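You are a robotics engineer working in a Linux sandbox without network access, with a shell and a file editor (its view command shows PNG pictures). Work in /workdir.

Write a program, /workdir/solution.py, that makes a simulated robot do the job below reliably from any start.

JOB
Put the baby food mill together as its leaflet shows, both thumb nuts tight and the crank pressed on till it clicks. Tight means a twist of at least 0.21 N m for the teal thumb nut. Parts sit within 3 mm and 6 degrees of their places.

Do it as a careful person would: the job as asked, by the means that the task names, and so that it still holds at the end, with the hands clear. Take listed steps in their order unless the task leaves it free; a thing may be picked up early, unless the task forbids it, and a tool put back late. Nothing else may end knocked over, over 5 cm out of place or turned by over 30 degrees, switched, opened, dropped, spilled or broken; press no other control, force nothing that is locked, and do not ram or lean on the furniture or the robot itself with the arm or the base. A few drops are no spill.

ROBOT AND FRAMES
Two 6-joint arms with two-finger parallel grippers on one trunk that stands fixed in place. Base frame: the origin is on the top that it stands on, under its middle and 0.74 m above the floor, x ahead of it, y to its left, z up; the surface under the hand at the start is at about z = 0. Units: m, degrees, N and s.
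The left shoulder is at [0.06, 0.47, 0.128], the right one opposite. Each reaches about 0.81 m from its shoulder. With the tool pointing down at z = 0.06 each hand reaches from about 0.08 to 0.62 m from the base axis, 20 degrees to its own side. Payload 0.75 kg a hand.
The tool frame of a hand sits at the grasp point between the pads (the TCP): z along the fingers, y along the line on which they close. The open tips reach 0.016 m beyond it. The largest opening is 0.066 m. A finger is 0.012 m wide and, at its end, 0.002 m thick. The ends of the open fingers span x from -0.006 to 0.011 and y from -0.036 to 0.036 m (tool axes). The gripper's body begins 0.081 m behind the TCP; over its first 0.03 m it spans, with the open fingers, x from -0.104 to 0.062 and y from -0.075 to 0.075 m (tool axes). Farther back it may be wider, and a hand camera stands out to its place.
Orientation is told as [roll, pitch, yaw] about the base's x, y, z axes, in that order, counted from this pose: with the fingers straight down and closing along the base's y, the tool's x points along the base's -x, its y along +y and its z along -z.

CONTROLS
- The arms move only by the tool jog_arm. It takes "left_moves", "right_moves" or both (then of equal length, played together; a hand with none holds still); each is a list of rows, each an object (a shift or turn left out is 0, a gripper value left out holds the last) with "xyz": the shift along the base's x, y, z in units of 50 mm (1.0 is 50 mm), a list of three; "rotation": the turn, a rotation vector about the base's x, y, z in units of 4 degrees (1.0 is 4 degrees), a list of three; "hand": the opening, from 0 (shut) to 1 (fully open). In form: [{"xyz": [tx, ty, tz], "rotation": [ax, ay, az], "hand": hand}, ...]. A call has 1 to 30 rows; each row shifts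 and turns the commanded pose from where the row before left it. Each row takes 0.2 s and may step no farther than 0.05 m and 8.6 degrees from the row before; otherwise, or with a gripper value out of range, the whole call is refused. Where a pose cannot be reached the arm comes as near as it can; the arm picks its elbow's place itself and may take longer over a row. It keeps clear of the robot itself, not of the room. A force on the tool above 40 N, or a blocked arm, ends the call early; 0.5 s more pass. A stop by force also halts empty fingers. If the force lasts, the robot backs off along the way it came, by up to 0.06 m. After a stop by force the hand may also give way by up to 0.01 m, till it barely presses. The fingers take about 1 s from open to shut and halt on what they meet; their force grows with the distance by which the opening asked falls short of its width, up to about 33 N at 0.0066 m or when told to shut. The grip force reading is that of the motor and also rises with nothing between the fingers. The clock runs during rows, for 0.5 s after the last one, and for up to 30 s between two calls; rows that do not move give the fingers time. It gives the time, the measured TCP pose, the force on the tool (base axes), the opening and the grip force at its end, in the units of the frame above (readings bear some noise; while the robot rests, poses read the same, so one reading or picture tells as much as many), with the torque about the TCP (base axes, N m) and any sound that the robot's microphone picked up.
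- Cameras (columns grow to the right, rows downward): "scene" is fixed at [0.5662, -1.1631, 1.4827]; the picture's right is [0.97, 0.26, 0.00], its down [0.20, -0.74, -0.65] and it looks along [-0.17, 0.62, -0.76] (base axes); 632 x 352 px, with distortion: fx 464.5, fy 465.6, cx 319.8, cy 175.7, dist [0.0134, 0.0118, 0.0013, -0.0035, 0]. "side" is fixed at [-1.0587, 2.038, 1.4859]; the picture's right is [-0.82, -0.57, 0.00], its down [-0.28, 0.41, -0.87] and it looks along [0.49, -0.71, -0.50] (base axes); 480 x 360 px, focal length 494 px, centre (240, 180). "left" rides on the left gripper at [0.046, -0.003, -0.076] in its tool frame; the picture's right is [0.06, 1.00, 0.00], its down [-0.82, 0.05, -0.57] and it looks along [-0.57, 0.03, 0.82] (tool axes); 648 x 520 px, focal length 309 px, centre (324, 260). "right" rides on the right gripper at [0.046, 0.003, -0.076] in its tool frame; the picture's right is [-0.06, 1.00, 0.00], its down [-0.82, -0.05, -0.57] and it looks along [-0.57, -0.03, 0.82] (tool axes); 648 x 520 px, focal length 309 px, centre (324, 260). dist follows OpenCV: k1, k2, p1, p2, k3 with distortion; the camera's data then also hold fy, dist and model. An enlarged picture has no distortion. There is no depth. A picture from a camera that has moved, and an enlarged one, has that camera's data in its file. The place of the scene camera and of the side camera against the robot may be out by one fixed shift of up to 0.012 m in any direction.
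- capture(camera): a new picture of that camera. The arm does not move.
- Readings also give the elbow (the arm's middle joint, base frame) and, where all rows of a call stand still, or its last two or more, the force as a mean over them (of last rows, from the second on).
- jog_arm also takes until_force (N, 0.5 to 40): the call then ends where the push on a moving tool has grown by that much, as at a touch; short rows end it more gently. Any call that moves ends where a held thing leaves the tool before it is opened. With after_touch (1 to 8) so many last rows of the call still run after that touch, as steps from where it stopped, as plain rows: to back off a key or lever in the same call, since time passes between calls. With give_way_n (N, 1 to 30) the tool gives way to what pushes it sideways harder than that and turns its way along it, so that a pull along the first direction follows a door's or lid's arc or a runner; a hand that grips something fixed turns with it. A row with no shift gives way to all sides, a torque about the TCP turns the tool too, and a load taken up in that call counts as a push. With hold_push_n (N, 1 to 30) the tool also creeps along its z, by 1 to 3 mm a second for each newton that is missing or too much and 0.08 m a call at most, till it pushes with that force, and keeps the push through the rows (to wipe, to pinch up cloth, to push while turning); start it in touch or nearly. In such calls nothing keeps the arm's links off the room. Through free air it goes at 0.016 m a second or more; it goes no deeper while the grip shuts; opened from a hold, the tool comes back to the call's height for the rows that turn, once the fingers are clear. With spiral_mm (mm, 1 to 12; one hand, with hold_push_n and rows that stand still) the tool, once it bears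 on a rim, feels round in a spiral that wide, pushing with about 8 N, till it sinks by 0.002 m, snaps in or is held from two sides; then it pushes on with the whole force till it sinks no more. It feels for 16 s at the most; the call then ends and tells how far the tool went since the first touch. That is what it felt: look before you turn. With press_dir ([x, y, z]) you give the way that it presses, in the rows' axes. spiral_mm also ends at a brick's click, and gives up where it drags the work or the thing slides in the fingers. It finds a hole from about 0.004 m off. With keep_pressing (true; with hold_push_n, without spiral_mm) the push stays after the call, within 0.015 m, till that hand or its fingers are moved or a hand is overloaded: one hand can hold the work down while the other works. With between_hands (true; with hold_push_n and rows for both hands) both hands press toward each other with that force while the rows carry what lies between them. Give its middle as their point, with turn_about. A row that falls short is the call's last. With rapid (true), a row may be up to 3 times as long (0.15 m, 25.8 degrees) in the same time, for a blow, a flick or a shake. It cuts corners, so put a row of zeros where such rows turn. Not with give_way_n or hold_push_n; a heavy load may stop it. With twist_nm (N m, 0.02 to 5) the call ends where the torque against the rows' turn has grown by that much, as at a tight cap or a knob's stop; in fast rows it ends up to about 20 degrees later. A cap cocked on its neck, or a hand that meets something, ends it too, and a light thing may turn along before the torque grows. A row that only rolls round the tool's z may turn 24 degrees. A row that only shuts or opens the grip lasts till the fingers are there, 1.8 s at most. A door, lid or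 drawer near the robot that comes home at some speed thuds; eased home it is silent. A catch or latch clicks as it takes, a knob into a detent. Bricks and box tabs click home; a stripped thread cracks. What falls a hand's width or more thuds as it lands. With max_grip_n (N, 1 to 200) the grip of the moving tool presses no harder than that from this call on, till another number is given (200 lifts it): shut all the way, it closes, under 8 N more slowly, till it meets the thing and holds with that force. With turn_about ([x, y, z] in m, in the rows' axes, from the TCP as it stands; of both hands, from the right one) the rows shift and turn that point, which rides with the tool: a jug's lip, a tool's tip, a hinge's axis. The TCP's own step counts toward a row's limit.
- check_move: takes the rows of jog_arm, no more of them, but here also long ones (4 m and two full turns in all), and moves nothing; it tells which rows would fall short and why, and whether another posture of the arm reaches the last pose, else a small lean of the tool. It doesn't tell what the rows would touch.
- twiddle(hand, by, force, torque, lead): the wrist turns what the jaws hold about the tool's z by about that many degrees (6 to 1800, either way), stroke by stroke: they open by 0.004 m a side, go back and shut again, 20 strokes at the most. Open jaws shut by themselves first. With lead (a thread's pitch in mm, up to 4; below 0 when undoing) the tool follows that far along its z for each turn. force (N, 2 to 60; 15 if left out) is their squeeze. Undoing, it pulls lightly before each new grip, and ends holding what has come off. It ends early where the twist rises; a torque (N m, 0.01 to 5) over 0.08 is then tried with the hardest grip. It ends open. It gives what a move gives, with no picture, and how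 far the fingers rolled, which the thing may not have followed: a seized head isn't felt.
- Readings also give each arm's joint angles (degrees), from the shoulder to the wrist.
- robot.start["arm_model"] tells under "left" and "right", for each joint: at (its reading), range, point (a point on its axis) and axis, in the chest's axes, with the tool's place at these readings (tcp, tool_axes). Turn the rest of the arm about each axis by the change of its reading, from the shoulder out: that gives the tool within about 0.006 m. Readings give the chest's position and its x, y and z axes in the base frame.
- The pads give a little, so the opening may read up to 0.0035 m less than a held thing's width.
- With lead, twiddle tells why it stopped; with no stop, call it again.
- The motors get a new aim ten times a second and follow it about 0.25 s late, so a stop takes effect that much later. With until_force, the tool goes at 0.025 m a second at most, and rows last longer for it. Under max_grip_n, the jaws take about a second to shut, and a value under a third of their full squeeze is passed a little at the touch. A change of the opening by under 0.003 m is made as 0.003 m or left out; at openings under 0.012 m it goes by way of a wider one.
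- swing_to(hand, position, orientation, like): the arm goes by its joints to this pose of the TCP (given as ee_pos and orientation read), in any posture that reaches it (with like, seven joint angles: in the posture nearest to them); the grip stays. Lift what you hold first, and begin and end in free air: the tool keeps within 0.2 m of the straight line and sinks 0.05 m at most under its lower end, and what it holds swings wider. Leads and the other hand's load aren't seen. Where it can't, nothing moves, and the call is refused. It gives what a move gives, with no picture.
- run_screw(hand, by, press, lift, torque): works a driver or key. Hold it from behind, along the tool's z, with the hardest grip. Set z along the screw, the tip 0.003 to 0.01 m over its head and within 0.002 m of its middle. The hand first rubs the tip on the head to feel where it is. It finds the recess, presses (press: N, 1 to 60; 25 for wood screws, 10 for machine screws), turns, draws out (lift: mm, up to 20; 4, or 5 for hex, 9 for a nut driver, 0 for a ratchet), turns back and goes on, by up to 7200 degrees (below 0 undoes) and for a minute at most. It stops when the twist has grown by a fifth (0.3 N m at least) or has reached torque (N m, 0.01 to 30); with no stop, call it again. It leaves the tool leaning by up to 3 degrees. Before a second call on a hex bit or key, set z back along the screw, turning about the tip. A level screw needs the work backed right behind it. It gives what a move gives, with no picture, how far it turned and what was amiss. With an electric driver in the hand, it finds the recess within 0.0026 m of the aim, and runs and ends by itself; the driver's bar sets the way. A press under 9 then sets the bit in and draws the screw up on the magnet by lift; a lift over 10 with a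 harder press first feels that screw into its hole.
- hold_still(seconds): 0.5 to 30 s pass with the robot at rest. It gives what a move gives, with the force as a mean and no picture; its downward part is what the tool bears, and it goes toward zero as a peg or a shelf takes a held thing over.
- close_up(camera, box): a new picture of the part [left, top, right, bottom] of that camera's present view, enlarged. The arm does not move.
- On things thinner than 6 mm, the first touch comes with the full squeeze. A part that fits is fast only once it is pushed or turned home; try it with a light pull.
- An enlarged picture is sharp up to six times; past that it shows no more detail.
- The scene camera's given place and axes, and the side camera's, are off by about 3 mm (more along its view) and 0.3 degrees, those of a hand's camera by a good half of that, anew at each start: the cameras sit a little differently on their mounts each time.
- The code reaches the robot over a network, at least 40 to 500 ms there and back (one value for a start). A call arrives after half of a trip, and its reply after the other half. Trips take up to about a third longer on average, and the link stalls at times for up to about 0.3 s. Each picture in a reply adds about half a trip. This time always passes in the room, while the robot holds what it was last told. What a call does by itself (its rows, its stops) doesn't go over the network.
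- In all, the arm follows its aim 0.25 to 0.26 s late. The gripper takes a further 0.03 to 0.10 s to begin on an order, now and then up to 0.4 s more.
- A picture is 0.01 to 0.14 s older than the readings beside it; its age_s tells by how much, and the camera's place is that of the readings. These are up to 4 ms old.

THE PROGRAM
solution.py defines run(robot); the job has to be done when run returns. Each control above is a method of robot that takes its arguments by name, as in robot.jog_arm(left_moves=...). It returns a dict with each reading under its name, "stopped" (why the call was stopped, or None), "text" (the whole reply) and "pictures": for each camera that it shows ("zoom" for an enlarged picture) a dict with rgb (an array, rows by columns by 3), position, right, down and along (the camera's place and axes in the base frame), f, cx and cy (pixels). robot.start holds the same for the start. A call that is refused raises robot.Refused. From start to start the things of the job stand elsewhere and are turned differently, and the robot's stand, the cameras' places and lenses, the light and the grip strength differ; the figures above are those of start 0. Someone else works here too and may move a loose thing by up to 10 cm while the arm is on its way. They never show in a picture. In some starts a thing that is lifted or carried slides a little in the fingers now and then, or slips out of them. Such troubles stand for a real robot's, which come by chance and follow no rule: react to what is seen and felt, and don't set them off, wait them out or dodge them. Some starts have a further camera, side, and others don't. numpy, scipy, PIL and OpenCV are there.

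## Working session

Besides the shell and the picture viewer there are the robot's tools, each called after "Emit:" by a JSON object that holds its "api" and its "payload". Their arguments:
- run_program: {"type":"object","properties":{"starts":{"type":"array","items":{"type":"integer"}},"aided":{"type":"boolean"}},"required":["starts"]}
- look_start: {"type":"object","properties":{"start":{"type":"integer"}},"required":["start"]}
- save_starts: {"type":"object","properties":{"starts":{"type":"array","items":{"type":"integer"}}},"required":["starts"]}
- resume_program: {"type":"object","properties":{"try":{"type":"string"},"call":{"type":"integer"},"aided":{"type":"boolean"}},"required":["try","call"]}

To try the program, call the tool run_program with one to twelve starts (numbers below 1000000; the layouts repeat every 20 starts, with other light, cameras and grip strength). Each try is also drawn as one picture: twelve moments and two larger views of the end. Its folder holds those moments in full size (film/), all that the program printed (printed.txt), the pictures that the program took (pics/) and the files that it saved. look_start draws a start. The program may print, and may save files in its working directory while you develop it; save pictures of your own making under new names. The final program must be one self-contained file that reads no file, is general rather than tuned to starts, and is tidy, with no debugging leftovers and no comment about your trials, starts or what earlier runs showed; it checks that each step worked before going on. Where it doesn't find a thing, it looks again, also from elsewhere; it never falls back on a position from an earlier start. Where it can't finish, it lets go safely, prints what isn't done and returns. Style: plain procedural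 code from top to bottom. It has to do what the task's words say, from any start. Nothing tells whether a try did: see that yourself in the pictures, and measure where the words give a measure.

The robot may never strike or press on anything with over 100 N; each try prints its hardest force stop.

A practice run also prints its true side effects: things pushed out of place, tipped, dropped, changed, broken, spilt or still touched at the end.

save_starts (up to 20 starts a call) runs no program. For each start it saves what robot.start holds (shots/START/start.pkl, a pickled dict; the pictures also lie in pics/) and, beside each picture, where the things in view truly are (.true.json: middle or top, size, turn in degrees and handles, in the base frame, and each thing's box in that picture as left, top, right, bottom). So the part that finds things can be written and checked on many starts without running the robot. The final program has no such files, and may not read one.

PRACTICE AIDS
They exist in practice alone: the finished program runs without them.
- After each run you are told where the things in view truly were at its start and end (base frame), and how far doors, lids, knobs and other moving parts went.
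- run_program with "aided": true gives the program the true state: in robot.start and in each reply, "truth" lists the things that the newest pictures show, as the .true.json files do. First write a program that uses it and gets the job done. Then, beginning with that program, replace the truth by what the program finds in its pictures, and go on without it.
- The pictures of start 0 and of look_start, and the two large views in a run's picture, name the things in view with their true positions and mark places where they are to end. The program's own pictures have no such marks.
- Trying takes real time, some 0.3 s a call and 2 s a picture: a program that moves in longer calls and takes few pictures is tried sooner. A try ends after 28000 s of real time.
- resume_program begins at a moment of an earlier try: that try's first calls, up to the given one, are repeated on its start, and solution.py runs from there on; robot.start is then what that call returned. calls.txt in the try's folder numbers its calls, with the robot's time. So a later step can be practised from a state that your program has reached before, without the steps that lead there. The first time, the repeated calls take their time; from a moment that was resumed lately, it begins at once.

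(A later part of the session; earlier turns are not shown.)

```bash
cd /workdir && cat src/f_survey.py src/g_plan.py src/h_pick.py
```

```text
# ---------------------------------------------------------------- calibration

TABLE = np.array([0.89, 1.0, 0.85])


def balance(hand, view):
    """Set the camera's white balance by the pale green of the table."""
    spots = np.mgrid[:view['size'][0]:4, :view['size'][1]:4].reshape(2, -1).T
    colours = view['raw'][spots[:, 1], spots[:, 0]]
    near = np.linalg.norm(on_plane(view, spots, 0) - (0.25, 0, 0), axis=1) < 0.24
    colours = colours[near & (colours.max(1) < 0.95) & (colours.max(1) > 0.25) & (colours.min(1) > 0.65 * colours.max(1))]
    if len(colours) > 200:
        greenness = colours[:, 1] / (colours[:, 0] + colours[:, 2])
        table = np.median(colours[greenness > np.percentile(greenness, 60)], 0)
        arms[hand]['gains'] = np.clip(TABLE * table[1] / table, 0.85, 1.15)


def find_stand(hand, swing):
    """The first sight of the stand, with a camera whose place is only roughly known."""
    for x, y in ((0.28, 0.04), (0.28, 0.2), (0.28, -0.12), (0.16, 0.04), (0.38, 0.04)):
        if face(hand, (x, y, 0.03), 0.4, (66, 56, 46), (swing, 0)):
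            view = look(hand)
            for point in patches(view, 'stand', [])[:2]:
                score, pose = recognise(view, 'stand', point, [], (20, 6))
                if score > 0.3:
                    return view, pose if pose[1, 0] < 0 else pose @ turn('z', 180)
    raise Trouble('the stand is not to be seen')


def adjust(sightings):
    """Find the joint offsets, the arms' footings and the stand's place that best agree with all sights of the stand."""
    doubt = np.r_[np.radians([2.5] * 6), [3 * MM] * 3, np.radians([0.3] * 3), [0.5 * MM] * 3, np.radians([0.2] * 3)]
    first = world['stand']

    def misses(x):
        world['stand'] = frame((*(first[:2, 3] + x[36:38] * 0.1), 0)) @ turn('z', np.degrees(np.arctan2(first[1, 0], first[0, 0]) + x[38]))
        for hand, values in zip(HANDS, x[:36].reshape(2, 18) * doubt):
            arms[hand].update(offsets=values[:6], footing=motion(values[6:12]), base=motion(values[6:12]),
                              mount=motion(values[12:] + arms[hand]['fingers']))
        return np.concatenate([x] + [weight @ step_of(inv(world['stand']) @ tool(hand, q) @ lens(hand) @ seen)
                                     for hand, q, seen, weight in sightings])

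    misses(least_squares(misses, np.zeros(39), max_nfev=8).x)


def calibrate(hand, earlier):
    """Let the hand look at the stand from several sides, and at its own fingertips. Gives all sightings so far."""
    shifts = []
    for swing in (0, 25, -25):
        sightings = []
        for way in (None, (75, 0, 0), (60, 0, 0), (60, 35, 50), (65, -30, -55), (44, -30, 0), (44, 35, -15)):
            if way is None:
                view, pose = find_stand(hand, swing)
                balance(hand, view)
            elif face(hand, middle('stand', world['stand']) - 0.02 * UP, 0.31, (way[0], way[0] - 12, way[0] - 22), (way[1], way[1] / 2, 0), way[2]):
                view, pose = look(hand), world['stand']
            else:
                continue
            move = fit([view], [(hand_model(OPEN)['blades'], view['tool'])], [], view['tool'], (3, 3, 3, 0.1, 0.1, 0.1), 6)[0]
            shifts.append(step_of(inv(view['tool']) @ inv(move) @ view['tool'] @ arms[hand]['mount']))
            arms[hand]['fingers'] = np.r_[np.median(shifts, 0)[:3], 0, 0, 0]
            if way:
                pose = fit([view], bodies(mill(pose)), view['hands'], pose, (4, 4, 4, 1, 1, 1), 8)[0] @ pose
            move, share, doubt = fit([view], bodies(mill(pose)), view['hands'], pose, (20, 20, 20, 5, 5, 5), 2)
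            if share > 0.5 and (way is None or np.linalg.norm(gap(world['stand'], move @ pose) * (1, 1, 1, 0.2, 0.2, 0.2)) < 0.012):
                doubt += np.diag(np.r_[[0.3 * MM] * 3, np.radians([0.1] * 3)] ** 2)
                sightings.append((hand, view['q'], inv(view['camera']) @ move @ pose, np.linalg.cholesky(np.linalg.inv(doubt)).T))
                world['stand'] = world['stand'] if earlier or way else pose
                adjust(earlier + sightings)
            elif way is None:
                break
        if len(sightings) > 3:
            return earlier + sightings
    raise Trouble(f'the {hand} camera does not see the stand well enough')


# ---------------------------------------------------------------- finding the parts

def sweep(hand, places):
    """Views from above of these places on the table."""
    for x, y in places:
        ahead = -np.degrees(np.arctan2(y - arms[hand]['points'][0, 1], x - arms[hand]['points'][0, 0]))
        if face(hand, (x, y, 0), 0.36, (82, 72, 62, 50), (ahead, ahead / 2, 0)):
            yield look(hand)


def find_tray(hand, views):
    """Note where the tray on this hand's side lies, since its rim is in the fingers' way."""
    cell = 2 * MM
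    grid = np.stack(np.meshgrid(np.arange(0.05, 0.6, cell), np.arange(0, 0.55, cell) * SIDE[hand], 6 * MM, indexing='ij'), -1)[:, :, 0]
    votes = np.zeros(grid.shape[:2], np.float32)
    for view in views:
        image = (2 * view['maps'][COLOURS.index('tray')] - 1) * (1 - silhouette(view, view['hands'] + bodies(mill() + lying())))
        votes += cv2.remap(image, pixels(view, grid).astype(np.float32), None, cv2.INTER_LINEAR)
    best = (0.3, None)
    for yaw in range(-20, 21):
        offsets = apply(turn('z', -yaw), np.mgrid[-85:86, -85:86, :1].reshape(3, -1).T * (cell, cell * SIDE[hand], 0))
        inside = np.all(np.abs(offsets[:, :2]) < (0.130, 0.115), 1).reshape(171, 171)
        _, score, _, (j, i) = cv2.minMaxLoc(cv2.filter2D(np.clip(votes, -1, 1), -1, np.float32(inside / inside.sum()), borderType=cv2.BORDER_CONSTANT))
        best = max(best, (score, frame(grid[i, j] * (1, 1, 0)) @ turn('z', yaw)), key=lambda pair: pair[0])
    if best[1] is not None:
        world['trays'].append((hand + ' tray', best[1]))


def in_plain_view(view, kind, pose):
    spots = pixels(view, apply(pose, cloud(kind)[::len(cloud(kind)) // 40]))
    spots = spots[np.all((spots > 0) & (spots < view['size']), 1)]
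    depth = cast(view, view['hands'] + bodies(mill()), spots)[0]
    return np.sum(depth > apply(inv(view['camera']), pose[:3, 3])[2]) > 36


def take_stock(view):
    """Bring the list of loose parts up to date with what the view shows."""
    known = view['hands'] + bodies(mill())
    world['loose'] = [thing for thing in world['loose']
                      if not in_plain_view(view, thing['kind'], thing['pose']) or overlap(view, thing['kind'], thing['pose'], known) > 0.12]
    seen = []
    for kind in world['wanted']:
        for point in patches(view, kind, mill())[:6]:
            score, pose = recognise(view, kind, point, mill())
            if score > 0.25 and on_table(middle(kind, pose)):
                seen.append(dict(kind=kind, pose=pose, score=score))
    for thing in seen:
        note(thing)


def note(thing):
    """Add a sighting to the loose parts, unless a better one lies in the same place."""
    centre = middle(thing['kind'], thing['pose'])
    rivals = [other for other in world['loose']
              if np.linalg.norm(middle(other['kind'], other['pose']) - centre) < 0.4 * min(extent(thing['kind']), extent(other['kind']))]
    if all(other['score'] < thing['score'] + 0.15 * (other['kind'] == thing['kind']) for other in rivals):
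        world['loose'] = [other for other in world['loose'] if not any(other is rival for rival in rivals)] + [thing]


def survey(hand):
    """Look over this hand's side of the table."""
    views = []
    for view in sweep(hand, [(x, 0.28 * SIDE[hand]) for x in (0.13, 0.28, 0.43)]):
        take_stock(view)
        views.append(view)
    return views


# ---------------------------------------------------------------- choosing a grasp

ANY = tuple(range(0, 360, 15))
ACROSS = (0, 180)
TILTS = (0, 8, 16, 25, 35, 45, 55, 65, 80)

# Where the pads may take each kind: the point, the bearings about the part's axis, the cant of the hand (90 degrees to take
# a lying part by its ends), the width and the cost of this choice.
GRASPS = dict(
    cup=[((0, 0, 34), ANY, 0, 54, 0)],
    hopper=[((x, 0, 48), ACROSS, 0, 21, 0) for x in (-POST, POST)],
    sieve=[((0, 0, 12), ANY, 0, 14, 0)],
    paddle=[((0, 0, 45), ANY, 0, 8, 0), ((0, 0, 57), ANY, 0, 8, 0.3), ((0, 0, 34), ANY, 0, 8, 0.3)],
    sleeve=[((0, 0, 15), ANY, 0, 18, 0)] + [((0, 0, 12.5), ANY, cant, 25, 1) for cant in (-90, 90)],
    bridge=[((x, 0, 8), ACROSS, 0, 16, abs(x) / 25) for x in (-24, 24, -45, 45)],
    nut=[((0, 0, 11), ANY, 0, 29, 0)],
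    crank=[((0, 0, 14), ACROSS, 0, 25, 0), ((36, 0, 35), ANY, 0, 16, 1)] + [((0, 0, 11.5), ANY, cant, 23, 0) for cant in (-90, 90)])
SQUEEZE = dict(cup=14)
DETOUR = 6


def effort(hand, pose, width, points, *shifts):
    """How awkward it is for the hand to be at this pose and to go by each of the shifts; infinite if it cannot."""
    q = rough_posture(hand, pose) if pose[2, 2] < -0.15 else None
    ways = [q] if q is None else [rough_posture(hand, frame(shift) @ pose, 3) for shift in shifts]
    if any(way is None or abs(way[5] - q[5]) > 1 for way in ways):
        return np.inf
    elbow, roll, spin = np.degrees([min(way[2] for way in ways + [q]), q[3], q[5]])
    room = clearance(pose, width, points) / MM if elbow > 34 else 0
    cost = (max(0, 7 - room) / 2.5) ** 2 + (max(0, 80 - elbow) / 20) ** 2 + (roll / 60) ** 2 + (spin / 150) ** 2
    return cost if room > 1 else np.inf


def near(points, pose):
    return points[np.linalg.norm(points - pose[:3, 3], axis=1) < 0.3]


def best_goal(hand, grip_pose, width, goals, rise, points, memory):
    """Of the goals, each a cost and a pose for a part held thus, the easiest for the hand, with its whole cost."""
    best = (np.inf, None)
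    for cost, goal in goals:
        if cost < best[0]:
            pose = goal @ inv(grip_pose)
            key = (hand, width, np.round(pose * 2000).astype(int).tobytes())
            if key not in memory:
                memory[key] = effort(hand, pose, width + 8, points, rise * UP)
            best = min(best, (cost + memory[key], goal), key=lambda pair: pair[0])
    return best


@lru_cache(None)
def grasps(kind, up):
    """The grasps that come from above on a part whose own direction up is this, the cheapest first."""
    level = np.degrees(np.arctan2(up[1], up[0])) % 15 if np.hypot(up[0], up[1]) > 0.3 else 0
    tilts = (0,) if kind == 'nut' and up[2] > 0.9 else {sign * tilt for tilt in TILTS for sign in (1, -1)}
    found = []
    for (point, bearings, cant, width, cost), tilt in product(GRASPS[kind], tilts):
        for bearing in () if cant and tilt else bearings:
            axes = turn('z', bearing + level * (bearings is ANY)) @ turn('x', cant) @ turn('y', tilt) @ DOWN
            _, roll, slant = up @ axes[:3, :3]
            for depth, shallow in ((6, 0), (3.5, 0.8), (1.5, 2.5)) if slant < -0.3 and abs(roll) < 0.3 else ():
                grasp = frame(np.array(point) * MM) @ axes @ frame(np.array([-0.5 if kind == 'nut' else -PAD, 0, depth - TIP]) * MM)
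                found.append((cost + shallow + (tilt / 40) ** 2 + 2 * (1 + slant) + 12 * roll ** 2, width, grasp))
    return sorted(found, key=lambda option: option[0])


def choose(kind, pose, points, goals, rise, memory, limit=30):
    """The hand and the grasp that best take a part from this pose to one of the goals and to a height above it; or None."""
    here = np.vstack([near(points, pose), apply(pose, cloud(kind))])
    best = dict(cost=limit)
    for (cost, width, grasp), hand in product(grasps(kind, tuple(pose[2, :3].round(2))), HANDS):
        at, key = pose @ grasp, (hand, grasp.tobytes())
        for spread, narrow in ((min(width + 20, OPEN), 0), (width + 9, 1)):
            if cost + narrow + memory.get(key, goals[0][0]) < best['cost']:
                taking = cost + narrow + effort(hand, at, spread, here, 0.03 * UP, -0.06 * at[:3, 2])
                if key not in memory and taking + goals[0][0] < best['cost']:
                    memory[key] = best_goal(hand, inv(grasp), width, goals, rise, points, memory)[0]
                if taking + memory.get(key, np.inf) < best['cost']:
                    best = dict(cost=taking + memory[key], hand=hand, grasp=grasp, width=width, spread=spread)
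    return best if 'hand' in best else None


def spun(kind, pose):
    """The goals that a pose stands for, as the part may be turned about the upright; the leaflet's way comes first."""
    spins = sorted(ACROSS if kind in ('hopper', 'bridge') else ANY, key=lambda spin: min(spin, 360 - spin))
    off = dict(paddle=lambda spin: min(spin % 180, -spin % 180), crank=lambda spin: min(spin, 360 - spin)).get(kind, lambda spin: 0)
    return [(np.sign(off(spin)) * 2 + off(spin) / 90, pose @ turn('z', spin)) for spin in spins]


def free_places(kind, down, points):
    """A few poses, each with its cost, in which a part can rest on the table or a tray with this side down."""
    attitude = resting(kind, down)
    radius = np.linalg.norm(apply(attitude, MESHES[kind]['points'])[:, :2], axis=1).max()
    points = points[::3]
    needed = np.where(points[:, 2] < 0.08, radius, 0.06)
    places, chosen = [], []
    for x, y in product(np.arange(0.1, 0.46, 0.015), np.arange(-0.3, 0.35, 0.015)):
        place = np.array([[x, y, 0]])
        room = min((np.hypot(*(points - place)[:, :2].T) - needed).min(), room_ahead(place)[0] - max(radius, 0.06))
        reach = max(np.hypot(*(place - arms[hand]['points'][0])[0, :2]) for hand in HANDS)
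        if room > 0.005:
            places.append((max(0, 0.04 - room) / 0.02, max(0, reach - 0.5) / 0.03, place[0] + UP * floor(place)[0]))
    for cramped, _, place in sorted(places, key=lambda option: option[0] + option[1]):
        if len(chosen) < 8 and all(np.linalg.norm(place - other[:3, 3] + attitude[:3, 3]) > 0.08 for _, other in chosen):
            chosen.append((cramped / 2, frame(place) @ attitude))
    return chosen


def swivelled(kind, pose, degrees):
    """The pose, turned about the upright through the part's middle."""
    centre = frame(middle(kind, pose))
    return centre @ turn('z', degrees) @ inv(centre) @ pose


def plan_for(thing, goals, rise):
    """How to take a part. With it, where the part is better set down and taken anew, the goals for that."""
    kind, pose, points, memory = thing['kind'], thing['pose'], scenery(thing), {}
    direct = choose(kind, pose, points, goals, rise, memory)
    limit = direct['cost'] - DETOUR if direct else 30
    sides = [down for down in KINDS[kind][2] if abs(unit(down)[2]) < 0.5 and (pose[2, 2] < 0.7 or kind == 'crank')]
    stops = []
    for down in ([] if kind == 'crank' or pose[2, 2] < -0.5 else [-UP]) + sorted(sides, key=lambda down: down @ pose[2, :3])[:1]:
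        alike_all_round = down[2] == -1 and kind not in ('hopper', 'bridge')
        for cost, place in free_places(kind, down, points) if limit > 2 else ():
            for spin in range(0, 360, 360 if alike_all_round else 30):
                enough = min([limit, 16] + [stop[0] + 3 for stop in stops])
                onward = choose(kind, swivelled(kind, place, spin), points, goals, rise, memory, enough - cost)
                if onward or pose[2, 2] < -0.5:
                    stops += [(cost + (onward['cost'] if onward else 16), swivelled(kind, place, spin + more))
                              for more in (ANY if alike_all_round else (0,))]
    stops = sorted(stops, key=lambda stop: stop[0])[:120]
    detour = choose(kind, pose, points, stops, 0.03, {}, limit) if stops else None
    return (detour, stops) if detour else (direct, None)


# ---------------------------------------------------------------- taking and setting down

def forget(thing):
    world['loose'] = [other for other in world['loose'] if other is not thing]


def close_look(hand, kind, pose):
    return look(hand, middle(kind, pose), 1.3 * extent(kind) + 0.02)


def inspect(thing):
    """Look closely at a part that was seen before, and note just how it lies. Tells whether it is still there."""
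    kind, point = thing['kind'], middle(thing['kind'], thing['pose'])
    for hand in sorted(HANDS, key=lambda hand: -point[1] * SIDE[hand]):
        park(OTHER[hand])
        for elevations, swings in (((62, 72, 52), (0, 30, -30, 60, -60)), ((50, 40, 75), (45, -45, 20, -20))):
            if face(hand, point, 0.15 + 0.6 * extent(kind), elevations, swings):
                view = close_look(hand, kind, thing['pose'])
                score, pose = max([recognise(view, kind, at, mill()) for at in patches(view, kind, mill())[:1] + [point]],
                                  key=lambda pair: pair[0])
                if score > 0.5:
                    thing.update(pose=pose, score=score)
                    return True
                take_stock(look(hand))
                if not any(other is thing for other in world['loose']):
                    return False
    forget(thing)
    return False


def find(kind, towards):
    """A loose part of this kind, freshly seen; of several, the one nearest to a point."""
    places = [(hand, (x, y * SIDE[hand])) for y in (0.08, 0.28, 0.45) for x in (0.15, 0.3, 0.43) for hand in HANDS]
    for _ in range(40):
        things = [thing for thing in world['loose'] if thing['kind'] == kind]
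        if things:
            thing = min(things, key=lambda thing: np.linalg.norm(thing['pose'][:3, 3] - towards) + max(0, 0.75 - thing['score']) * 3)
            if inspect(thing):
                return thing
        elif places:
            hand, place = min(places, key=lambda pair: np.linalg.norm(pair[1] - world['last'][:2]))
            places.remove((hand, place))
            park(OTHER[hand])
            for view in sweep(hand, [place]):
                take_stock(view)
    raise Trouble(f'the {kind} is nowhere to be seen')


def sharpen(hand, thing):
    """Refine where a part lies, as the hand comes near it."""
    kind, pose = thing['kind'], thing['pose']
    view = close_look(hand, kind, pose)
    others = view['hands'] + bodies(mill() + lying(thing))
    move, share, _ = fit([view], bodies([(kind, pose)]), others, frame(middle(kind, pose)), (3, 3, 2, 1.5, 1.5, 3), 5)
    if share * overlap(view, kind, move @ pose, others) < 0.4:
        raise Trouble(f'the {kind} is not where it was')
    thing['pose'] = move @ pose


def holds(hand):
    held = arms[hand]['held']
    return held is not None and abs(opening(hand) - held['width']) < 5


def see_load(hand, views, strict=True):
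    """Measure how the part sits in the fingers, in which it may have slid or swung. Gives its pose."""
    held = arms[hand]['held']
    if not holds(hand):
        raise Trouble(f"the {held['kind']} has left the fingers")
    kind, pose = held['kind'], tool(hand) @ held['grip']
    others = [(hand_model(opening(hand))['fingers'], tool(hand))] + bodies(mill())
    pads = tool(hand) @ frame((PAD * MM, 0, (TIP - 4) * MM))
    small = extent(kind) < 0.06
    depth, lean = 3 if len(views) > 1 else 0.2 if small else 1, 0.02 if small else 2
    guesses = [(0, pose, 4, lean), (0.02, tool(hand) @ held['taken'], 4, lean), (0.04, pose, 9, lean)]
    for drop, swing in ((5, 0), (0, 6), (0, -6), (10, 0), (0, 14), (0, -14), (0, 25), (0, -25), (0, 40), (0, -40)):
        guesses.append((0.1 + abs(swing) / 300, raised(pads @ turn('y', swing) @ inv(pads) @ pose, -drop * MM), 4, 2))
    best = (0, pose)
    for doubt, guess, search, lean in guesses:
        if best[0] + 2 * doubt < 0.85:
            move, share, _ = fit(views, bodies([(kind, guess)]), others, pads @ turn('y', -35), (3, 1.5, depth, lean, lean, lean), search)
            best = max(best, (share - doubt, move @ guess), key=lambda pair: pair[0])
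    state['share'] = best[0]
    if best[0] > 0.4:
        held['grip'] = inv(tool(hand)) @ best[1]
    elif strict:
        raise Trouble(f'the {kind} does not sit in the fingers as it should')
    return tool(hand) @ held['grip']


def pick(thing, plan):
    hand, grasp, kind = plan['hand'], plan['grasp'], thing['kind']
    park(OTHER[hand])
    grip(hand, plan['spread'])
    travel(hand, posture(hand, thing['pose'] @ grasp @ frame((0, 0, -0.06))))
    for back in (0.022, 0):
        sharpen(hand, thing)
        miss = glide(hand, thing['pose'] @ grasp @ frame((0, 0, -back)), learn=0.3 * (back > 0), within=(9, 9) if back else (0.9, 1.3))
    if np.linalg.norm(miss[:3]) > 4 * MM:
        raise Trouble(f'the fingers do not get round the {kind}')
    taken = inv(tool(hand)) @ thing['pose']
    arms[hand]['held'] = dict(kind=kind, width=plan['width'], grip=taken, taken=taken, home=thing['pose'])
    world['last'] = thing['pose'][:3, 3]
    grip(hand, 0, SQUEEZE.get(kind, 200))
    if not holds(hand):
        raise Trouble(f'the fingers have missed the {kind}')
    forget(thing)
    glide(hand, raised(tool(hand), 0.03), learn=0)
    see_load(hand, [look(hand)])


def let_go(hand, width=0, back=0.03):
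    """Open the fingers a little and draw them off what they held."""
    grip(hand, max(opening(hand) + 11, width))
    arms[hand]['held'] = None
    glide(hand, tool(hand) @ frame((0, 0, -back)))


def carry_to(hand, goals, height):
    """Bring the held part over the easiest of the goals. Gives that goal."""
    held = arms[hand]['held']
    goal = best_goal(hand, held['grip'], held['width'], goals, height, scenery(), {})[1]
    if goal is None:
        raise Trouble(f"the {held['kind']} is held so that it cannot be put in place")
    travel(hand, posture(hand, raised(goal, height) @ inv(held['grip'])))
    return goal


def set_down(hand, goals):
    held = arms[hand]['held']
    goal = carry_to(hand, goals, 0.02)
    see_load(hand, [look(hand)], strict=False)
    for height in (4 * MM, -1 * MM):
        glide(hand, raised(goal, height) @ inv(held['grip']), 0.04, 0.3 * (height > 0), (9, 2))
    world['loose'].append(dict(kind=held['kind'], pose=goal, score=0.9))
    world['last'] = goal[:3, 3]
    let_go(hand)


def put_back(hand):
    """Be rid of the held part: upright on a free place, or else where and how it was taken."""
    held = arms[hand]['held']
    places = free_places(held['kind'], KINDS['crank'][2][2] if held['kind'] == 'crank' else -UP, scenery())
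    goals = [(cost, swivelled(held['kind'], place, spin)) for cost, place in places for spin in ANY]
    if best_goal(hand, held['grip'], held['width'], goals, 0.02, scenery(), {})[1] is not None:
        return set_down(hand, goals)
    pose = held['home'] @ inv(held['taken'])
    sag = (apply(held['home'], cloud(held['kind'])) - apply(pose @ held['grip'], cloud(held['kind'])))[:, 2].max()
    travel(hand, posture(hand, raised(pose, 0.03)))
    glide(hand, raised(pose, max(sag, 0)))
    world['last'] = held['home'][:3, 3]
    let_go(hand)
```

```bash
cd /workdir && cat src/i_fit.py src/j_fasten.py src/k_job.py; cat dev/brief.sh dev/lg.sh dev/off.py dev/pv.py dev/ed.py
```

```text
# ---------------------------------------------------------------- putting a part in its place

# For each kind: the height of its seat, the part that it goes into or onto, and the heights over its seat at which it is
# first held, at which it meets that part, and at which it is checked on the way down.
FITS = dict(
    cup=(17.3, 'stand', 30, 6.5, ()),
    hopper=(72, 'stand', 100, 75, (70, 55, 40, 20)),
    sieve=(79, 'hopper', 60, 8, ()),
    paddle=(82, 'sieve', 55, 14, (9,)),
    sleeve=(103, 'paddle', 76, 55, (50, 38, 20)),
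    bridge=(129, 'stand', 52, 29, (22, 14, 7)),
    nut=(149, 'stand', 20, 5, ()),
    crank=(146.5, 'bridge', 32, 12, (7,)))


def seat_of(kind, x):
    """Where a part belongs, given how the one under it truly sits."""
    height, under = FITS[kind][:2]
    mouth = (0, 0, 76 * MM if under == 'paddle' else 10 * MM)
    offset = next((apply(seat, mouth) for name, seat in world['fitted'] if name == under), np.zeros(3))
    return world['stand'] @ frame((offset[0] + x * MM, offset[1], height * MM))


def register(view, spread=(2, 2, 2, 0.3, 0.3, 0.3), search=5):
    """Correct the calibration of the view's hand, for its present posture, by how the mill shows in the view."""
    move, share, _ = fit([view], bodies(mill()), view['hands'] + bodies(carried()), raised(world['stand'], 0.08), spread, search)
    if share > 0.35:
        arms[view['hand']]['base'] = inv(move) @ arms[view['hand']]['base']
        view.update(camera=inv(move) @ view['camera'], tool=inv(move) @ view['tool'])
        view['hands'][0] = (view['hands'][0][0], view['tool'])
    return view


def follow_stand(view):
    """Note where the stand is now, should it have been pushed."""
    move, share, _ = fit([view], bodies(mill()), view['hands'] + bodies(carried()), world['stand'], (10, 10, 1.5, 0.3, 0.3, 5), 10)
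    step = step_of(inv(world['stand']) @ move @ world['stand'])
    if share > 0.45 and np.linalg.norm(step * (1, 1, 0, 0, 0, 0.2)) > 6 * MM:
        world['stand'] = world['stand'] @ motion(step * (1, 1, 0, 0, 0, 1))


def watch(hand, kind, goal):
    """Bring this hand's camera to where it best sees the other hand put a part in its place."""
    other, entry = OTHER[hand], FITS[kind][3] * MM
    marks = cloud(kind)[::len(cloud(kind)) // 50]
    poses = [raised(goal, height) for height in (0, entry)]
    tools = [pose @ inv(arms[other]['held']['grip']) for pose in poses]
    point, best = middle(kind, poses[1]), (-1, None)
    ways = list(product((20, 32, 45, 58, 70), (0, 25, -25, 50, -50), (0,)))
    sweep_of_hand = np.vstack([apply(pose, hand_cloud()) for pose in tools])
    for q in list(vantages(hand, point, 0.23, ways, sweep_of_hand)) or vantages(hand, point, 0.31, ways, sweep_of_hand):
        view = dict(camera=tool(hand, q) @ lens(hand), f=1, centre=0)
        score = 0.5 * np.sin(np.radians(angle(view['camera'][:3, 3] - point, (tools[1] @ lens(other))[:3, 3] - point)))
        for pose, holder in zip(poses, tools):
            points = apply(pose, marks)
            depth = cast(view, [(hand_model(opening(other))['whole'], holder)] + bodies(mill()), pixels(view, points))[0]
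            score += np.mean(depth > apply(inv(view['camera']), points)[:, 2])
        best = max(best, (score, q), key=lambda pair: pair[0])
    state['watching'] = best[1] is not None
    if state['watching']:
        travel(hand, best[1])
        view = look(hand, middle('stand', world['stand']), 0.24)
        follow_stand(view)
        register(view)


def both_views(hand, kind, pose):
    """Views of a part at the mill from the working hand and from the watching one."""
    views = [register(look(hand))]
    if state['watching']:
        views.append(register(look(OTHER[hand], middle(kind, pose), max(0.11, extent(kind))), (0.5, 0.5, 0.5, 0.1, 0.1, 0.1), 2))
    return views


def alike(goal, pose):
    """The goal, turned about its axis to the bearing that the pose has."""
    R = goal[:3, :3].T @ pose[:3, :3]
    return goal @ turn('z', np.degrees(np.arctan2(R[1, 0] - R[0, 1], R[0, 0] + R[1, 1])))


def line_up(hand, kind, goal, height):
    """Hold the part just over its place, and right on its axis, as both cameras see it."""
    held = arms[hand]['held']
    for count in range(5):
        pose = see_load(hand, both_views(hand, kind, tool(hand) @ held['grip']))
        goal = goal if kind in ('hopper', 'bridge') else alike(goal, pose)
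        miss = gap(pose, raised(goal, height))
        if np.linalg.norm(miss * (1, 1, 0.3, 0.03, 0.03, 0.05)) < (1.2 + 0.3 * count) * MM:
            break
        glide(hand, raised(goal, max(height, pose[2, 3] - goal[2, 3] - 0.035)) @ inv(held['grip']), within=(0.7, 2))
    return goal


def lower(hand, kind, goal, heights):
    """Lower the part by stages. Tells whether it went all the way without meeting anything."""
    for height in heights:
        miss = glide(hand, raised(goal, height * MM) @ inv(arms[hand]['held']['grip']), 0.03, 0, (9, 4 if height > 0 else 2))
        if miss[2] < -4.5 * MM:
            return False
    return True


def insert(hand, kind, x):
    """Put the held part in its place and let go."""
    _, _, first, entry, stages = FITS[kind]
    state['goal'] = seat_of(kind, x)
    spin = inv(world['stand']) @ carry_to(hand, spun(kind, seat_of(kind, x)), first * MM)
    see_load(hand, [look(hand)])
    watch(OTHER[hand], kind, world['stand'] @ spin)
    state['goal'] = world['stand'] @ spin
    for _ in range(3):
        goal = state['goal'] = line_up(hand, kind, state['goal'], (entry + 4.5) * MM)
        if lower(hand, kind, goal, stages + (2, -1)):
            if see_load(hand, both_views(hand, kind, goal), strict=False)[2, 3] - goal[2, 3] < 4.5 * MM:
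                return let_go(hand)
        glide(hand, raised(goal, (entry + 5) * MM) @ inv(arms[hand]['held']['grip']), 0.04, 0)
    raise Trouble(f'the {kind} does not go into its place')


def sits(pose, goal):
    return np.linalg.norm(gap(pose, goal)[:3] * (1, 1, 0.8)) < 3 * MM and angle(pose[:3, 2], goal[:3, 2]) < 5.5


def sight_at_mill(views, kind, goal):
    """The pose in which a part best shows at the mill, in its place or stuck above it, with a score up to one."""
    others = views[0]['hands'][:1] + bodies(mill())
    best = (0, goal)
    for height in range(0, int(FITS[kind][3]) + 7, 7):
        guess = raised(goal, height * MM)
        move, share, _ = fit(views, bodies([(kind, guess)]), others, guess, (2, 2, 6, 3, 3, 5), 5)
        colour = max(overlap(view, kind, move @ guess, view['hands'] + bodies(mill())) for view in views)
        best = max(best, (share * min(1, 0.4 + colour) - 0.1 * (not sits(move @ guess, goal)), move @ guess), key=lambda pair: pair[0])
        if best[0] > 0.55:
            break
    return best


def look_at_mill(kind, goal, views):
    """How a part lies at the mill, by these views and by others while they leave doubt; None if it is not there."""
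    best = sight_at_mill(views, kind, goal) if views else (0, goal)
    for hand, elevations in (('left', (58, 50)), ('right', (58, 50)), ('left', (72, 42))):
        if best[0] > 0.45 and sits(best[1], goal):
            break
        park(OTHER[hand])
        if face(hand, middle(kind, goal), 0.14 + 0.6 * extent(kind), elevations, (40, -40, 0)):
            stand, view = world['stand'], look(hand)
            follow_stand(view)
            moved = world['stand'] @ inv(stand)
            goal = moved @ goal
            score, pose = sight_at_mill([register(view), close_look(hand, kind, goal)][1:], kind, goal)
            best = max((best[0] - 0.05, moved @ best[1]), (score, pose), key=lambda pair: pair[0])
    return (best[1], sits(best[1], goal)) if best[0] > 0.3 else (None, False)


# ---------------------------------------------------------------- the nuts and the crank

NUT_SEAT = 141 * MM
STROKE = 150


def steady(hand, x):
    """Hold the light stand by the column at x, clear of the other hand as that turns."""
    swept = [apply(tool(OTHER[hand]) @ turn('z', spin), hand_cloud()) for spin in range(0, 360, 45)]
    points = np.vstack([near(scenery(), world['stand'])] + swept)
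    poses = [frame((x * MM, 0, height * MM)) @ turn('z', bearing) @ turn('y', tilt) @ DOWN @ frame((-PAD * MM, 0, (8 - TIP) * MM))
             for height in (50, 64) for bearing in ANY for tilt in (45, 55, -45, -55)]
    costs = [effort(hand, world['stand'] @ pose, 46, points, -0.06 * (world['stand'] @ pose)[:3, 2]) for pose in poses]
    if min(costs) == np.inf:
        raise Trouble(f'the {hand} hand finds no hold on the stand')
    pose = world['stand'] @ poses[np.argmin(costs)]
    grip(hand, 46)
    travel(hand, posture(hand, pose @ frame((0, 0, -0.06))))
    for back in (0.025, 0):
        register(look(hand))
        glide(hand, pose @ frame((0, 0, -back)), within=(9, 9) if back else (0.9, 4))
    grip(hand, 0)


def wrist(hand):
    """The wrist's angle, clockwise as the hand looks."""
    return -SIDE[hand] * np.degrees(joints(hand)[5])


def roll(hand, degrees, rest=0, **options):
    """Turn the wrist alone, clockwise as the hand looks. Tells whether it went all the way."""
    count = int(abs(degrees) / 23) + 1
    axis = -SIDE[hand] * chain(hand, arms[hand]['command'])[1][3:, 5]
    reply = call('jog_arm', **{hand + '_moves': [{'rotation': (axis * degrees / count / 4).tolist()}] * count + [{'xyz': [0, 0, 0]}] * rest}, **options)
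    last = joints(hand)[5] if reply['stopped'] else arms[hand]['command'][5] - SIDE[hand] * np.radians(degrees)
    arms[hand]['command'] = np.r_[arms[hand]['command'][:5], last]
    return not reply['stopped']


def nut_height(hand, x):
    """How far above the bridge the nut on this post is seen to be."""
    view = register(look(hand), (3, 3, 1.5, 0.3, 0.3, 1), 7)
    pose = world['stand'] @ frame((x * MM, 0, world['fitted'][-1][1][2, 3]))
    others = view['hands'] + bodies(mill()[:-1])
    move, share, _ = fit([view], bodies([('nut', pose)]), others, pose, (0.5, 0.5, 4, 0.5, 0.5, 0.1), 4)
    if share * overlap(view, 'nut', move @ pose, others) < 0.4:
        raise Trouble('the nut is not on its post')
    world['fitted'][-1] = ('nut', frame((x * MM, 0, (move @ pose)[2, 3])))
    return (move @ pose)[2, 3] - NUT_SEAT


def take_nut(hand, x, height, start, force):
    """Shut the fingers round the nut on this post, with the wrist turned to an angle. Gives the wrist's own friction."""
    roll(hand, start - 6 - wrist(hand))
    over = world['stand'] @ frame((x * MM, 0, NUT_SEAT + height + (7 + TIP) * MM)) @ DOWN
    for _ in range(3):
        if np.abs(glide(hand, alike(over, tool(hand)), within=(1.2, 2.5))[:3]).max() < 4 * MM:
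            roll(hand, 6, 2)
            friction = max(twist(hand), 0)
            grip(hand, 0, force)
            if abs(opening(hand) - 28) < 4:
                return friction
            grip(hand, 40)
    raise Trouble('the fingers do not get round the nut')


def twist(hand):
    return state['reply'][hand + '_wrist_torque'][2]


def tighten(hand, x, height):
    """Turn the nut on with a hard grip, by small steps. Tells whether it took well more than the twist that is asked."""
    friction, most = take_nut(hand, x, height, -40, 200), 0
    for _ in range(30):
        roll(hand, 2.5, 3)
        most = max(most, twist(hand) - friction)
        if most > 0.4:
            break
    grip(hand, 40)
    return most > 0.3


def screw_down(hand, x):
    """Run the nut down its thread in strokes with a light grip, then tighten it."""
    for _ in range(18):
        height = nut_height(hand, x)
        take_nut(hand, x, height, -STROKE, 11)
        free = roll(hand, 2 * STROKE, twist_nm=0.12)
        grip(hand, 40)
        if not free:
            wake(hand)
        if height < (0.3 if free else 2.5) * MM and tighten(hand, x, height):
            world['fitted'][-1] = ('nut', frame((x * MM, 0, NUT_SEAT)))
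            return
    raise Trouble('the nut does not come tight')


def fasten(hand, x):
    """Screw on the nut that this hand has put on the post at x, while the other hand holds the stand."""
    over = world['stand'] @ frame((x * MM, 0, NUT_SEAT + 0.05)) @ DOWN
    if np.linalg.norm(gap(tool(hand), over)[:3]) > 0.03:
        park(OTHER[hand])
        grip(hand, 40)
        travel(hand, posture(hand, alike(over, pointing((0, 0, 0), -60 * SIDE[hand]))))
    steady(OTHER[hand], -x)
    screw_down(hand, x)
    let_go(OTHER[hand], 46, 0.05)
    glide(hand, raised(tool(hand), 0.02))


def clicked():
    return 'snap' in state['heard'] or 'click' in state['heard']


def press_home():
    """Press on the crank's hub with shut fingers until it clicks."""
    top, points = frame(apply(world['fitted'][-1][1], (0, 0, 23 * MM))), scenery()
    ways = [(hand, top @ turn('z', bearing) @ DOWN @ frame((-PAD * MM, 0, -TIP * MM))) for hand in HANDS for bearing in ANY]
    hand, touch = min(ways, key=lambda way: effort(way[0], raised(world['stand'] @ way[1], 0.01), 0, points, 0.03 * UP))
    park(OTHER[hand])
    grip(hand, 0)
    travel(hand, posture(hand, raised(world['stand'] @ touch, 0.035)))
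    view = look(hand)
    follow_stand(view)
    register(view)
    glide(hand, raised(world['stand'] @ touch, 4 * MM), within=(1, 2))
    for force in (12, 22, 30):
        if force < 30 or not clicked():
            call('jog_arm', **{hand + '_moves': [{'xyz': [0, 0, 0]}] * 12}, hold_push_n=force)
    if not clicked():
        call('jog_arm', **{hand + '_moves': [{'xyz': [0, 0, -0.04]}] * 25}, until_force=40)
    wake(hand)
    if not clicked():
        raise Trouble('the crank does not click')


# ---------------------------------------------------------------- the job

STEPS = [('cup', 0), ('hopper', 0), ('sieve', 0), ('paddle', 0), ('sleeve', 0), ('bridge', 0), ('nut', POST), ('nut', -POST), ('crank', 0)]


def fetch(kind, x, askew):
    """Take a part so that it can be put in its place, by way of the table if need be. Gives the hand that holds it.

    askew is its pose if it is already at the mill but does not sit right."""
    for _ in range(4):
        thing = find(kind, seat_of(kind, x)[:3, 3]) if askew is None else dict(kind=kind, pose=askew)
        askew = None
        plan, stops = plan_for(thing, spun(kind, seat_of(kind, x)), FITS[kind][2] * MM)
        if plan:
            pick(thing, plan)
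            if not stops:
                return plan['hand']
            set_down(plan['hand'], stops)
    raise Trouble(f'no hand finds a way to take the {kind}')


def recover():
    """Get the hands empty and clear after a step has failed."""
    for hand in HANDS:
        held = arms[hand]['held']
        try:
            if held and holds(hand):
                wake(hand)
                put_back(hand)
            elif held or state['reply'][hand + '_grasp_force'] > 4:
                world['last'] = tool(hand)[:3, 3]
                let_go(hand, 46)
                wake(hand)
        except Trouble as trouble:
            print(f'While clearing the hands: {trouble}.')


def persist(step, *arguments):
    """Carry out a step, and try it again where it fails."""
    for _ in range(3):
        try:
            return step(*arguments)
        except Trouble as trouble:
            print(f'Trying again: {trouble}.')
            recover()
    return step(*arguments)


def put_on(kind, x):
    """Bring a part to its place and see that it sits there. Gives the hand that did it."""
    askew, hand = None, None
    for _ in range(9):
        state['goal'], views = None, []
        try:
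            hand = fetch(kind, x, askew)
            insert(hand, kind, x)
            views = both_views(hand, kind, state['goal'])
        except Trouble as trouble:
            print(f'Trying again: {trouble}.')
            at_mill = hand and state['goal'] is not None and not holds(hand)
            recover()
            if not at_mill:
                askew = None
                continue
        askew, seated = persist(look_at_mill, kind, state['goal'], views)
        if seated:
            world['fitted'].append((kind, inv(world['stand']) @ askew))
            return hand
        print(f'The {kind} does not sit in its place.')
    raise Trouble(f'the {kind} could not be put in its place')


def prepare():
    """Calibrate both arms on the stand, and see what lies about."""
    world['wanted'] = [kind for kind in KINDS if kind != 'stand']
    for hand in HANDS:
        wake(hand)
    sightings = []
    persist(park, 'right')
    for hand in HANDS[::-1]:
        persist(park, OTHER[hand])
        sightings = persist(calibrate, hand, sightings)
    for hand in HANDS:
        persist(park, OTHER[hand])
        find_tray(hand, persist(survey, hand))


def assemble(steps):
    """Work through the steps, and strike each off once it is done."""
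    while steps:
        kind, x = steps[0]
        world['wanted'] = list(dict(steps))
        state['heard'] = ''
        hand = put_on(kind, x)
        if kind == 'nut':
            persist(fasten, hand, x)
        if kind == 'crank':
            persist(press_home)
        steps.pop(0)


def run(robot):
    steps = list(STEPS)
    set_up(robot)
    try:
        prepare()
        assemble(steps)
        print('The mill is put together.')
    except (Trouble, robot.Refused) as trouble:
        print(f"Giving up: {trouble}. Not done: {', '.join(kind for kind, _ in steps)}.")
        recover()
    for hand in HANDS:
        try:
            park(hand)
        except Trouble as trouble:
            print(f'The {hand} hand is not parked: {trouble}.')
#!/bin/bash
# brief.sh run : the key lines of every start of a run
for d in /workdir/runs/$1*; do echo "== $(basename $d)"; grep -E "MARK|PRINT|sight_at|plan_for|stopped in|heard|tighten" $d/log.txt | grep -v "torque grew" | sed 's/np.float64//; s/  */ /g; s/\[ /[/g; s/ \]/]/g; s/-0\. /0 /g; s/\. / /g; s/\.\]/]/g; s/ t[0-9]*\]/]/' | awk '/MARK/{m=$4; next} /sight_at/&&/True$/&&$6>0.6{printf "%s:%s ",$4,$6; next} /plan_for/&&!/None/{if($7+0<8) next} /tighten True/{printf "tight "; next} {print}' | cut -c1-${W:-150}; echo; done
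#!/bin/bash
# lg.sh run [from-pattern] [to-pattern]
cat /workdir/runs/$1*/log.txt | grep -v "head pan, tilt: \[[^]]*\]$" | sed -n "/${2:-.}/,/${3:-ZZZZ}/p" | sed 's/np.float64//; s/  */ /g; s/\[ /[/g; s/ \]/]/g; s/-0\. /0 /g; s/\. / /g; s/\.\]/]/g; s/ t[0-9]*\]/]/; s/0000000000*[0-9]//' | cut -c1-${W:-170}
# offline: all sources, with a fake robot that only has a start
import sys,pickle,glob,os,time
for _f in sorted(glob.glob('/workdir/src/*.py')): exec(compile(open(_f).read(),_f,'exec'))
exec(open('/workdir/dev/dv.py').read().split('\n',2)[2])
class Fake:
    def __init__(s,i): s.start=pickle.load(open(f'/workdir/shots/{i}/start.pkl','rb'))
def boot(i=0): set_up(Fake(i))
def rundir(r):
    r=str(r); a,_,b=r.partition('.'); return glob.glob(f'/workdir/runs/{int(a):03d}_'+(f'start{b}' if b else '*'))[0]
def recall(r,n):
    """restore the state at view n of run r and give the view"""
    d=pickle.load(open(f'{rundir(r)}/v{n:03d}.pkl','rb'))
    if 'robot' not in state: boot()
    world.update(d['world']); [arms[h].update({k:v for k,v in d['arms'][h].items() if k!='limits'}) for h in HANDS]; state['reply']=d['reply']
    v=view_of(d['pic'],arms[d['extra']['hand']].get('gains',(1,1,1))); v.update(d['extra']); v['rgb']=d['pic']['rgb']; h=v['hand']
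    v['hands']=[(hand_model(opening(h))['fingers'],v['tool']),(hand_model(opening(OTHER[h]))['whole'],tool(OTHER[h]))]
    return v
def crop(v,bs,S=400,others=None,margin=20):
    im=draw(v,bs,v['hands'] if others is None else others,3); f=np.vstack([pixels(v,apply(p,m['points'])) for m,p in bs]); f=(v['size']-1-f)*3
    lo=np.maximum(f.min(0)-margin,0).astype(int); hi=(f.max(0)+margin).astype(int); im=im[lo[1]:hi[1],lo[0]:hi[0]]; k=S/max(im.shape[:2]); return cv2.resize(im,None,fx=k,fy=k,interpolation=cv2.INTER_AREA)
def shape_fit(make,par,free,groups,poses,others=lambda v:v['hands'],spread=(20,20,20,5,5,5),iters=3,search=2):
    """joint refinement of shape parameters with a free pose per group of views"""
    par=dict(par)
    for it in range(iters):
        mesh=make(par); H=np.zeros((len(free),)*2); g=np.zeros(len(free)); sh=[]
        D=[(make({**par,k:par[k]+0.02})['points']-mesh['points'])/0.02 for k in free]
        for i,G in enumerate(groups):
            M,s,_=fit(G,[(mesh,poses[i])],others(G[0]),poses[i],spread,search); poses[i]=T=M@poses[i]; sh.append(s); Hh=0; gg=0
            for v in G:
                L=outline(v,[(mesh,T)],others(v),1500)
                if len(L['points'])<8: continue
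                loc=apply(inv(v['camera']),L['points']); sc=loc[:,2]/v['f']
                off,w=edge_candidates(v,L,int(np.clip(search*MM/np.median(sc),3,40))); off=off*sc[:,None]
                sg=np.maximum(search*MM*0.5*0.7**it,sc)[:,None]; like=w*np.exp(-.5*(off/sg)**2); b=like/(like.sum(1,keepdims=True)+.04)*w/(sc[:,None]+1e-4)**2
                pull=np.c_[L['across'],-np.sum(L['across']*loc[:,:2],1)/loc[:,2]]@v['camera'][:3,:3].T@T[:3,:3]
                P=apply(inv(T),L['points']); A,B=mesh['points'][mesh['edges'].T]
                t=np.clip(np.einsum('ijk,jk->ij',P[:,None]-A,B-A)/np.sum((B-A)**2,1),0,1)
                e=np.linalg.norm(A+t[...,None]*(B-A)-P[:,None],axis=2).argmin(1); t=t[np.arange(len(P)),e][:,None]
                Js=np.array([np.sum(pull*(d[mesh['edges'][e,0]]*(1-t)+d[mesh['edges'][e,1]]*t),1) for d in D]).T
                J=np.c_[pull,np.cross(P,pull),Js]; Hh=Hh+J.T@(J*b.sum(1)[:,None]); gg=gg+J.T@np.sum(b*off,1)
            Hh[:6,:6]+=np.diag(1/np.r_[np.array(spread[:3])*MM,np.radians(spread[3:])]**2)
            K=np.linalg.solve(Hh[:6,:6],Hh[:6,6:]); H+=Hh[6:,6:]-Hh[6:,:6]@K; g+=gg[6:]-K.T@gg[:6]
        d=np.linalg.solve(H+np.eye(len(free))*4,g)
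        for k,x in zip(free,d): par[k]=round(float(par[k]+x),2)
    print(par,'\n shares',np.array(sh))
    return par
import sys,pickle,cv2,numpy as np
# usage: pv.py run cols scale n...
run,cols,scale=sys.argv[1],int(sys.argv[2]),float(sys.argv[3])
import glob
a,_,b=run.partition('.'); run=glob.glob(f'/workdir/runs/{int(a):03d}_'+(f'start{b}' if b else '*'))[0]
ims=[]
for n in sys.argv[4:]:
    im=np.ascontiguousarray(pickle.load(open(f'{run}/v{int(n):03d}.pkl','rb'))['pic']['rgb'][::-1,::-1,::-1])
    im=cv2.resize(im,None,fx=scale,fy=scale,interpolation=cv2.INTER_AREA); cv2.putText(im,n,(3,14),0,0.5,(0,255,255)); ims.append(im)
h=max(i.shape[0] for i in ims); w=max(i.shape[1] for i in ims)
W=np.zeros((h*((len(ims)+cols-1)//cols),w*cols,3),np.uint8)
for k,i in enumerate(ims): W[k//cols*h:k//cols*h+i.shape[0],k%cols*w:k%cols*w+i.shape[1]]=i
cv2.imwrite('/workdir/dev/m.png',W)
def sub(f,a,b,c=1):
    f='/workdir/src/'+f if '/' not in f else f
    s=open(f).read(); assert a in s,(f,a); open(f,'w').write(s.replace(a,b,c))
```

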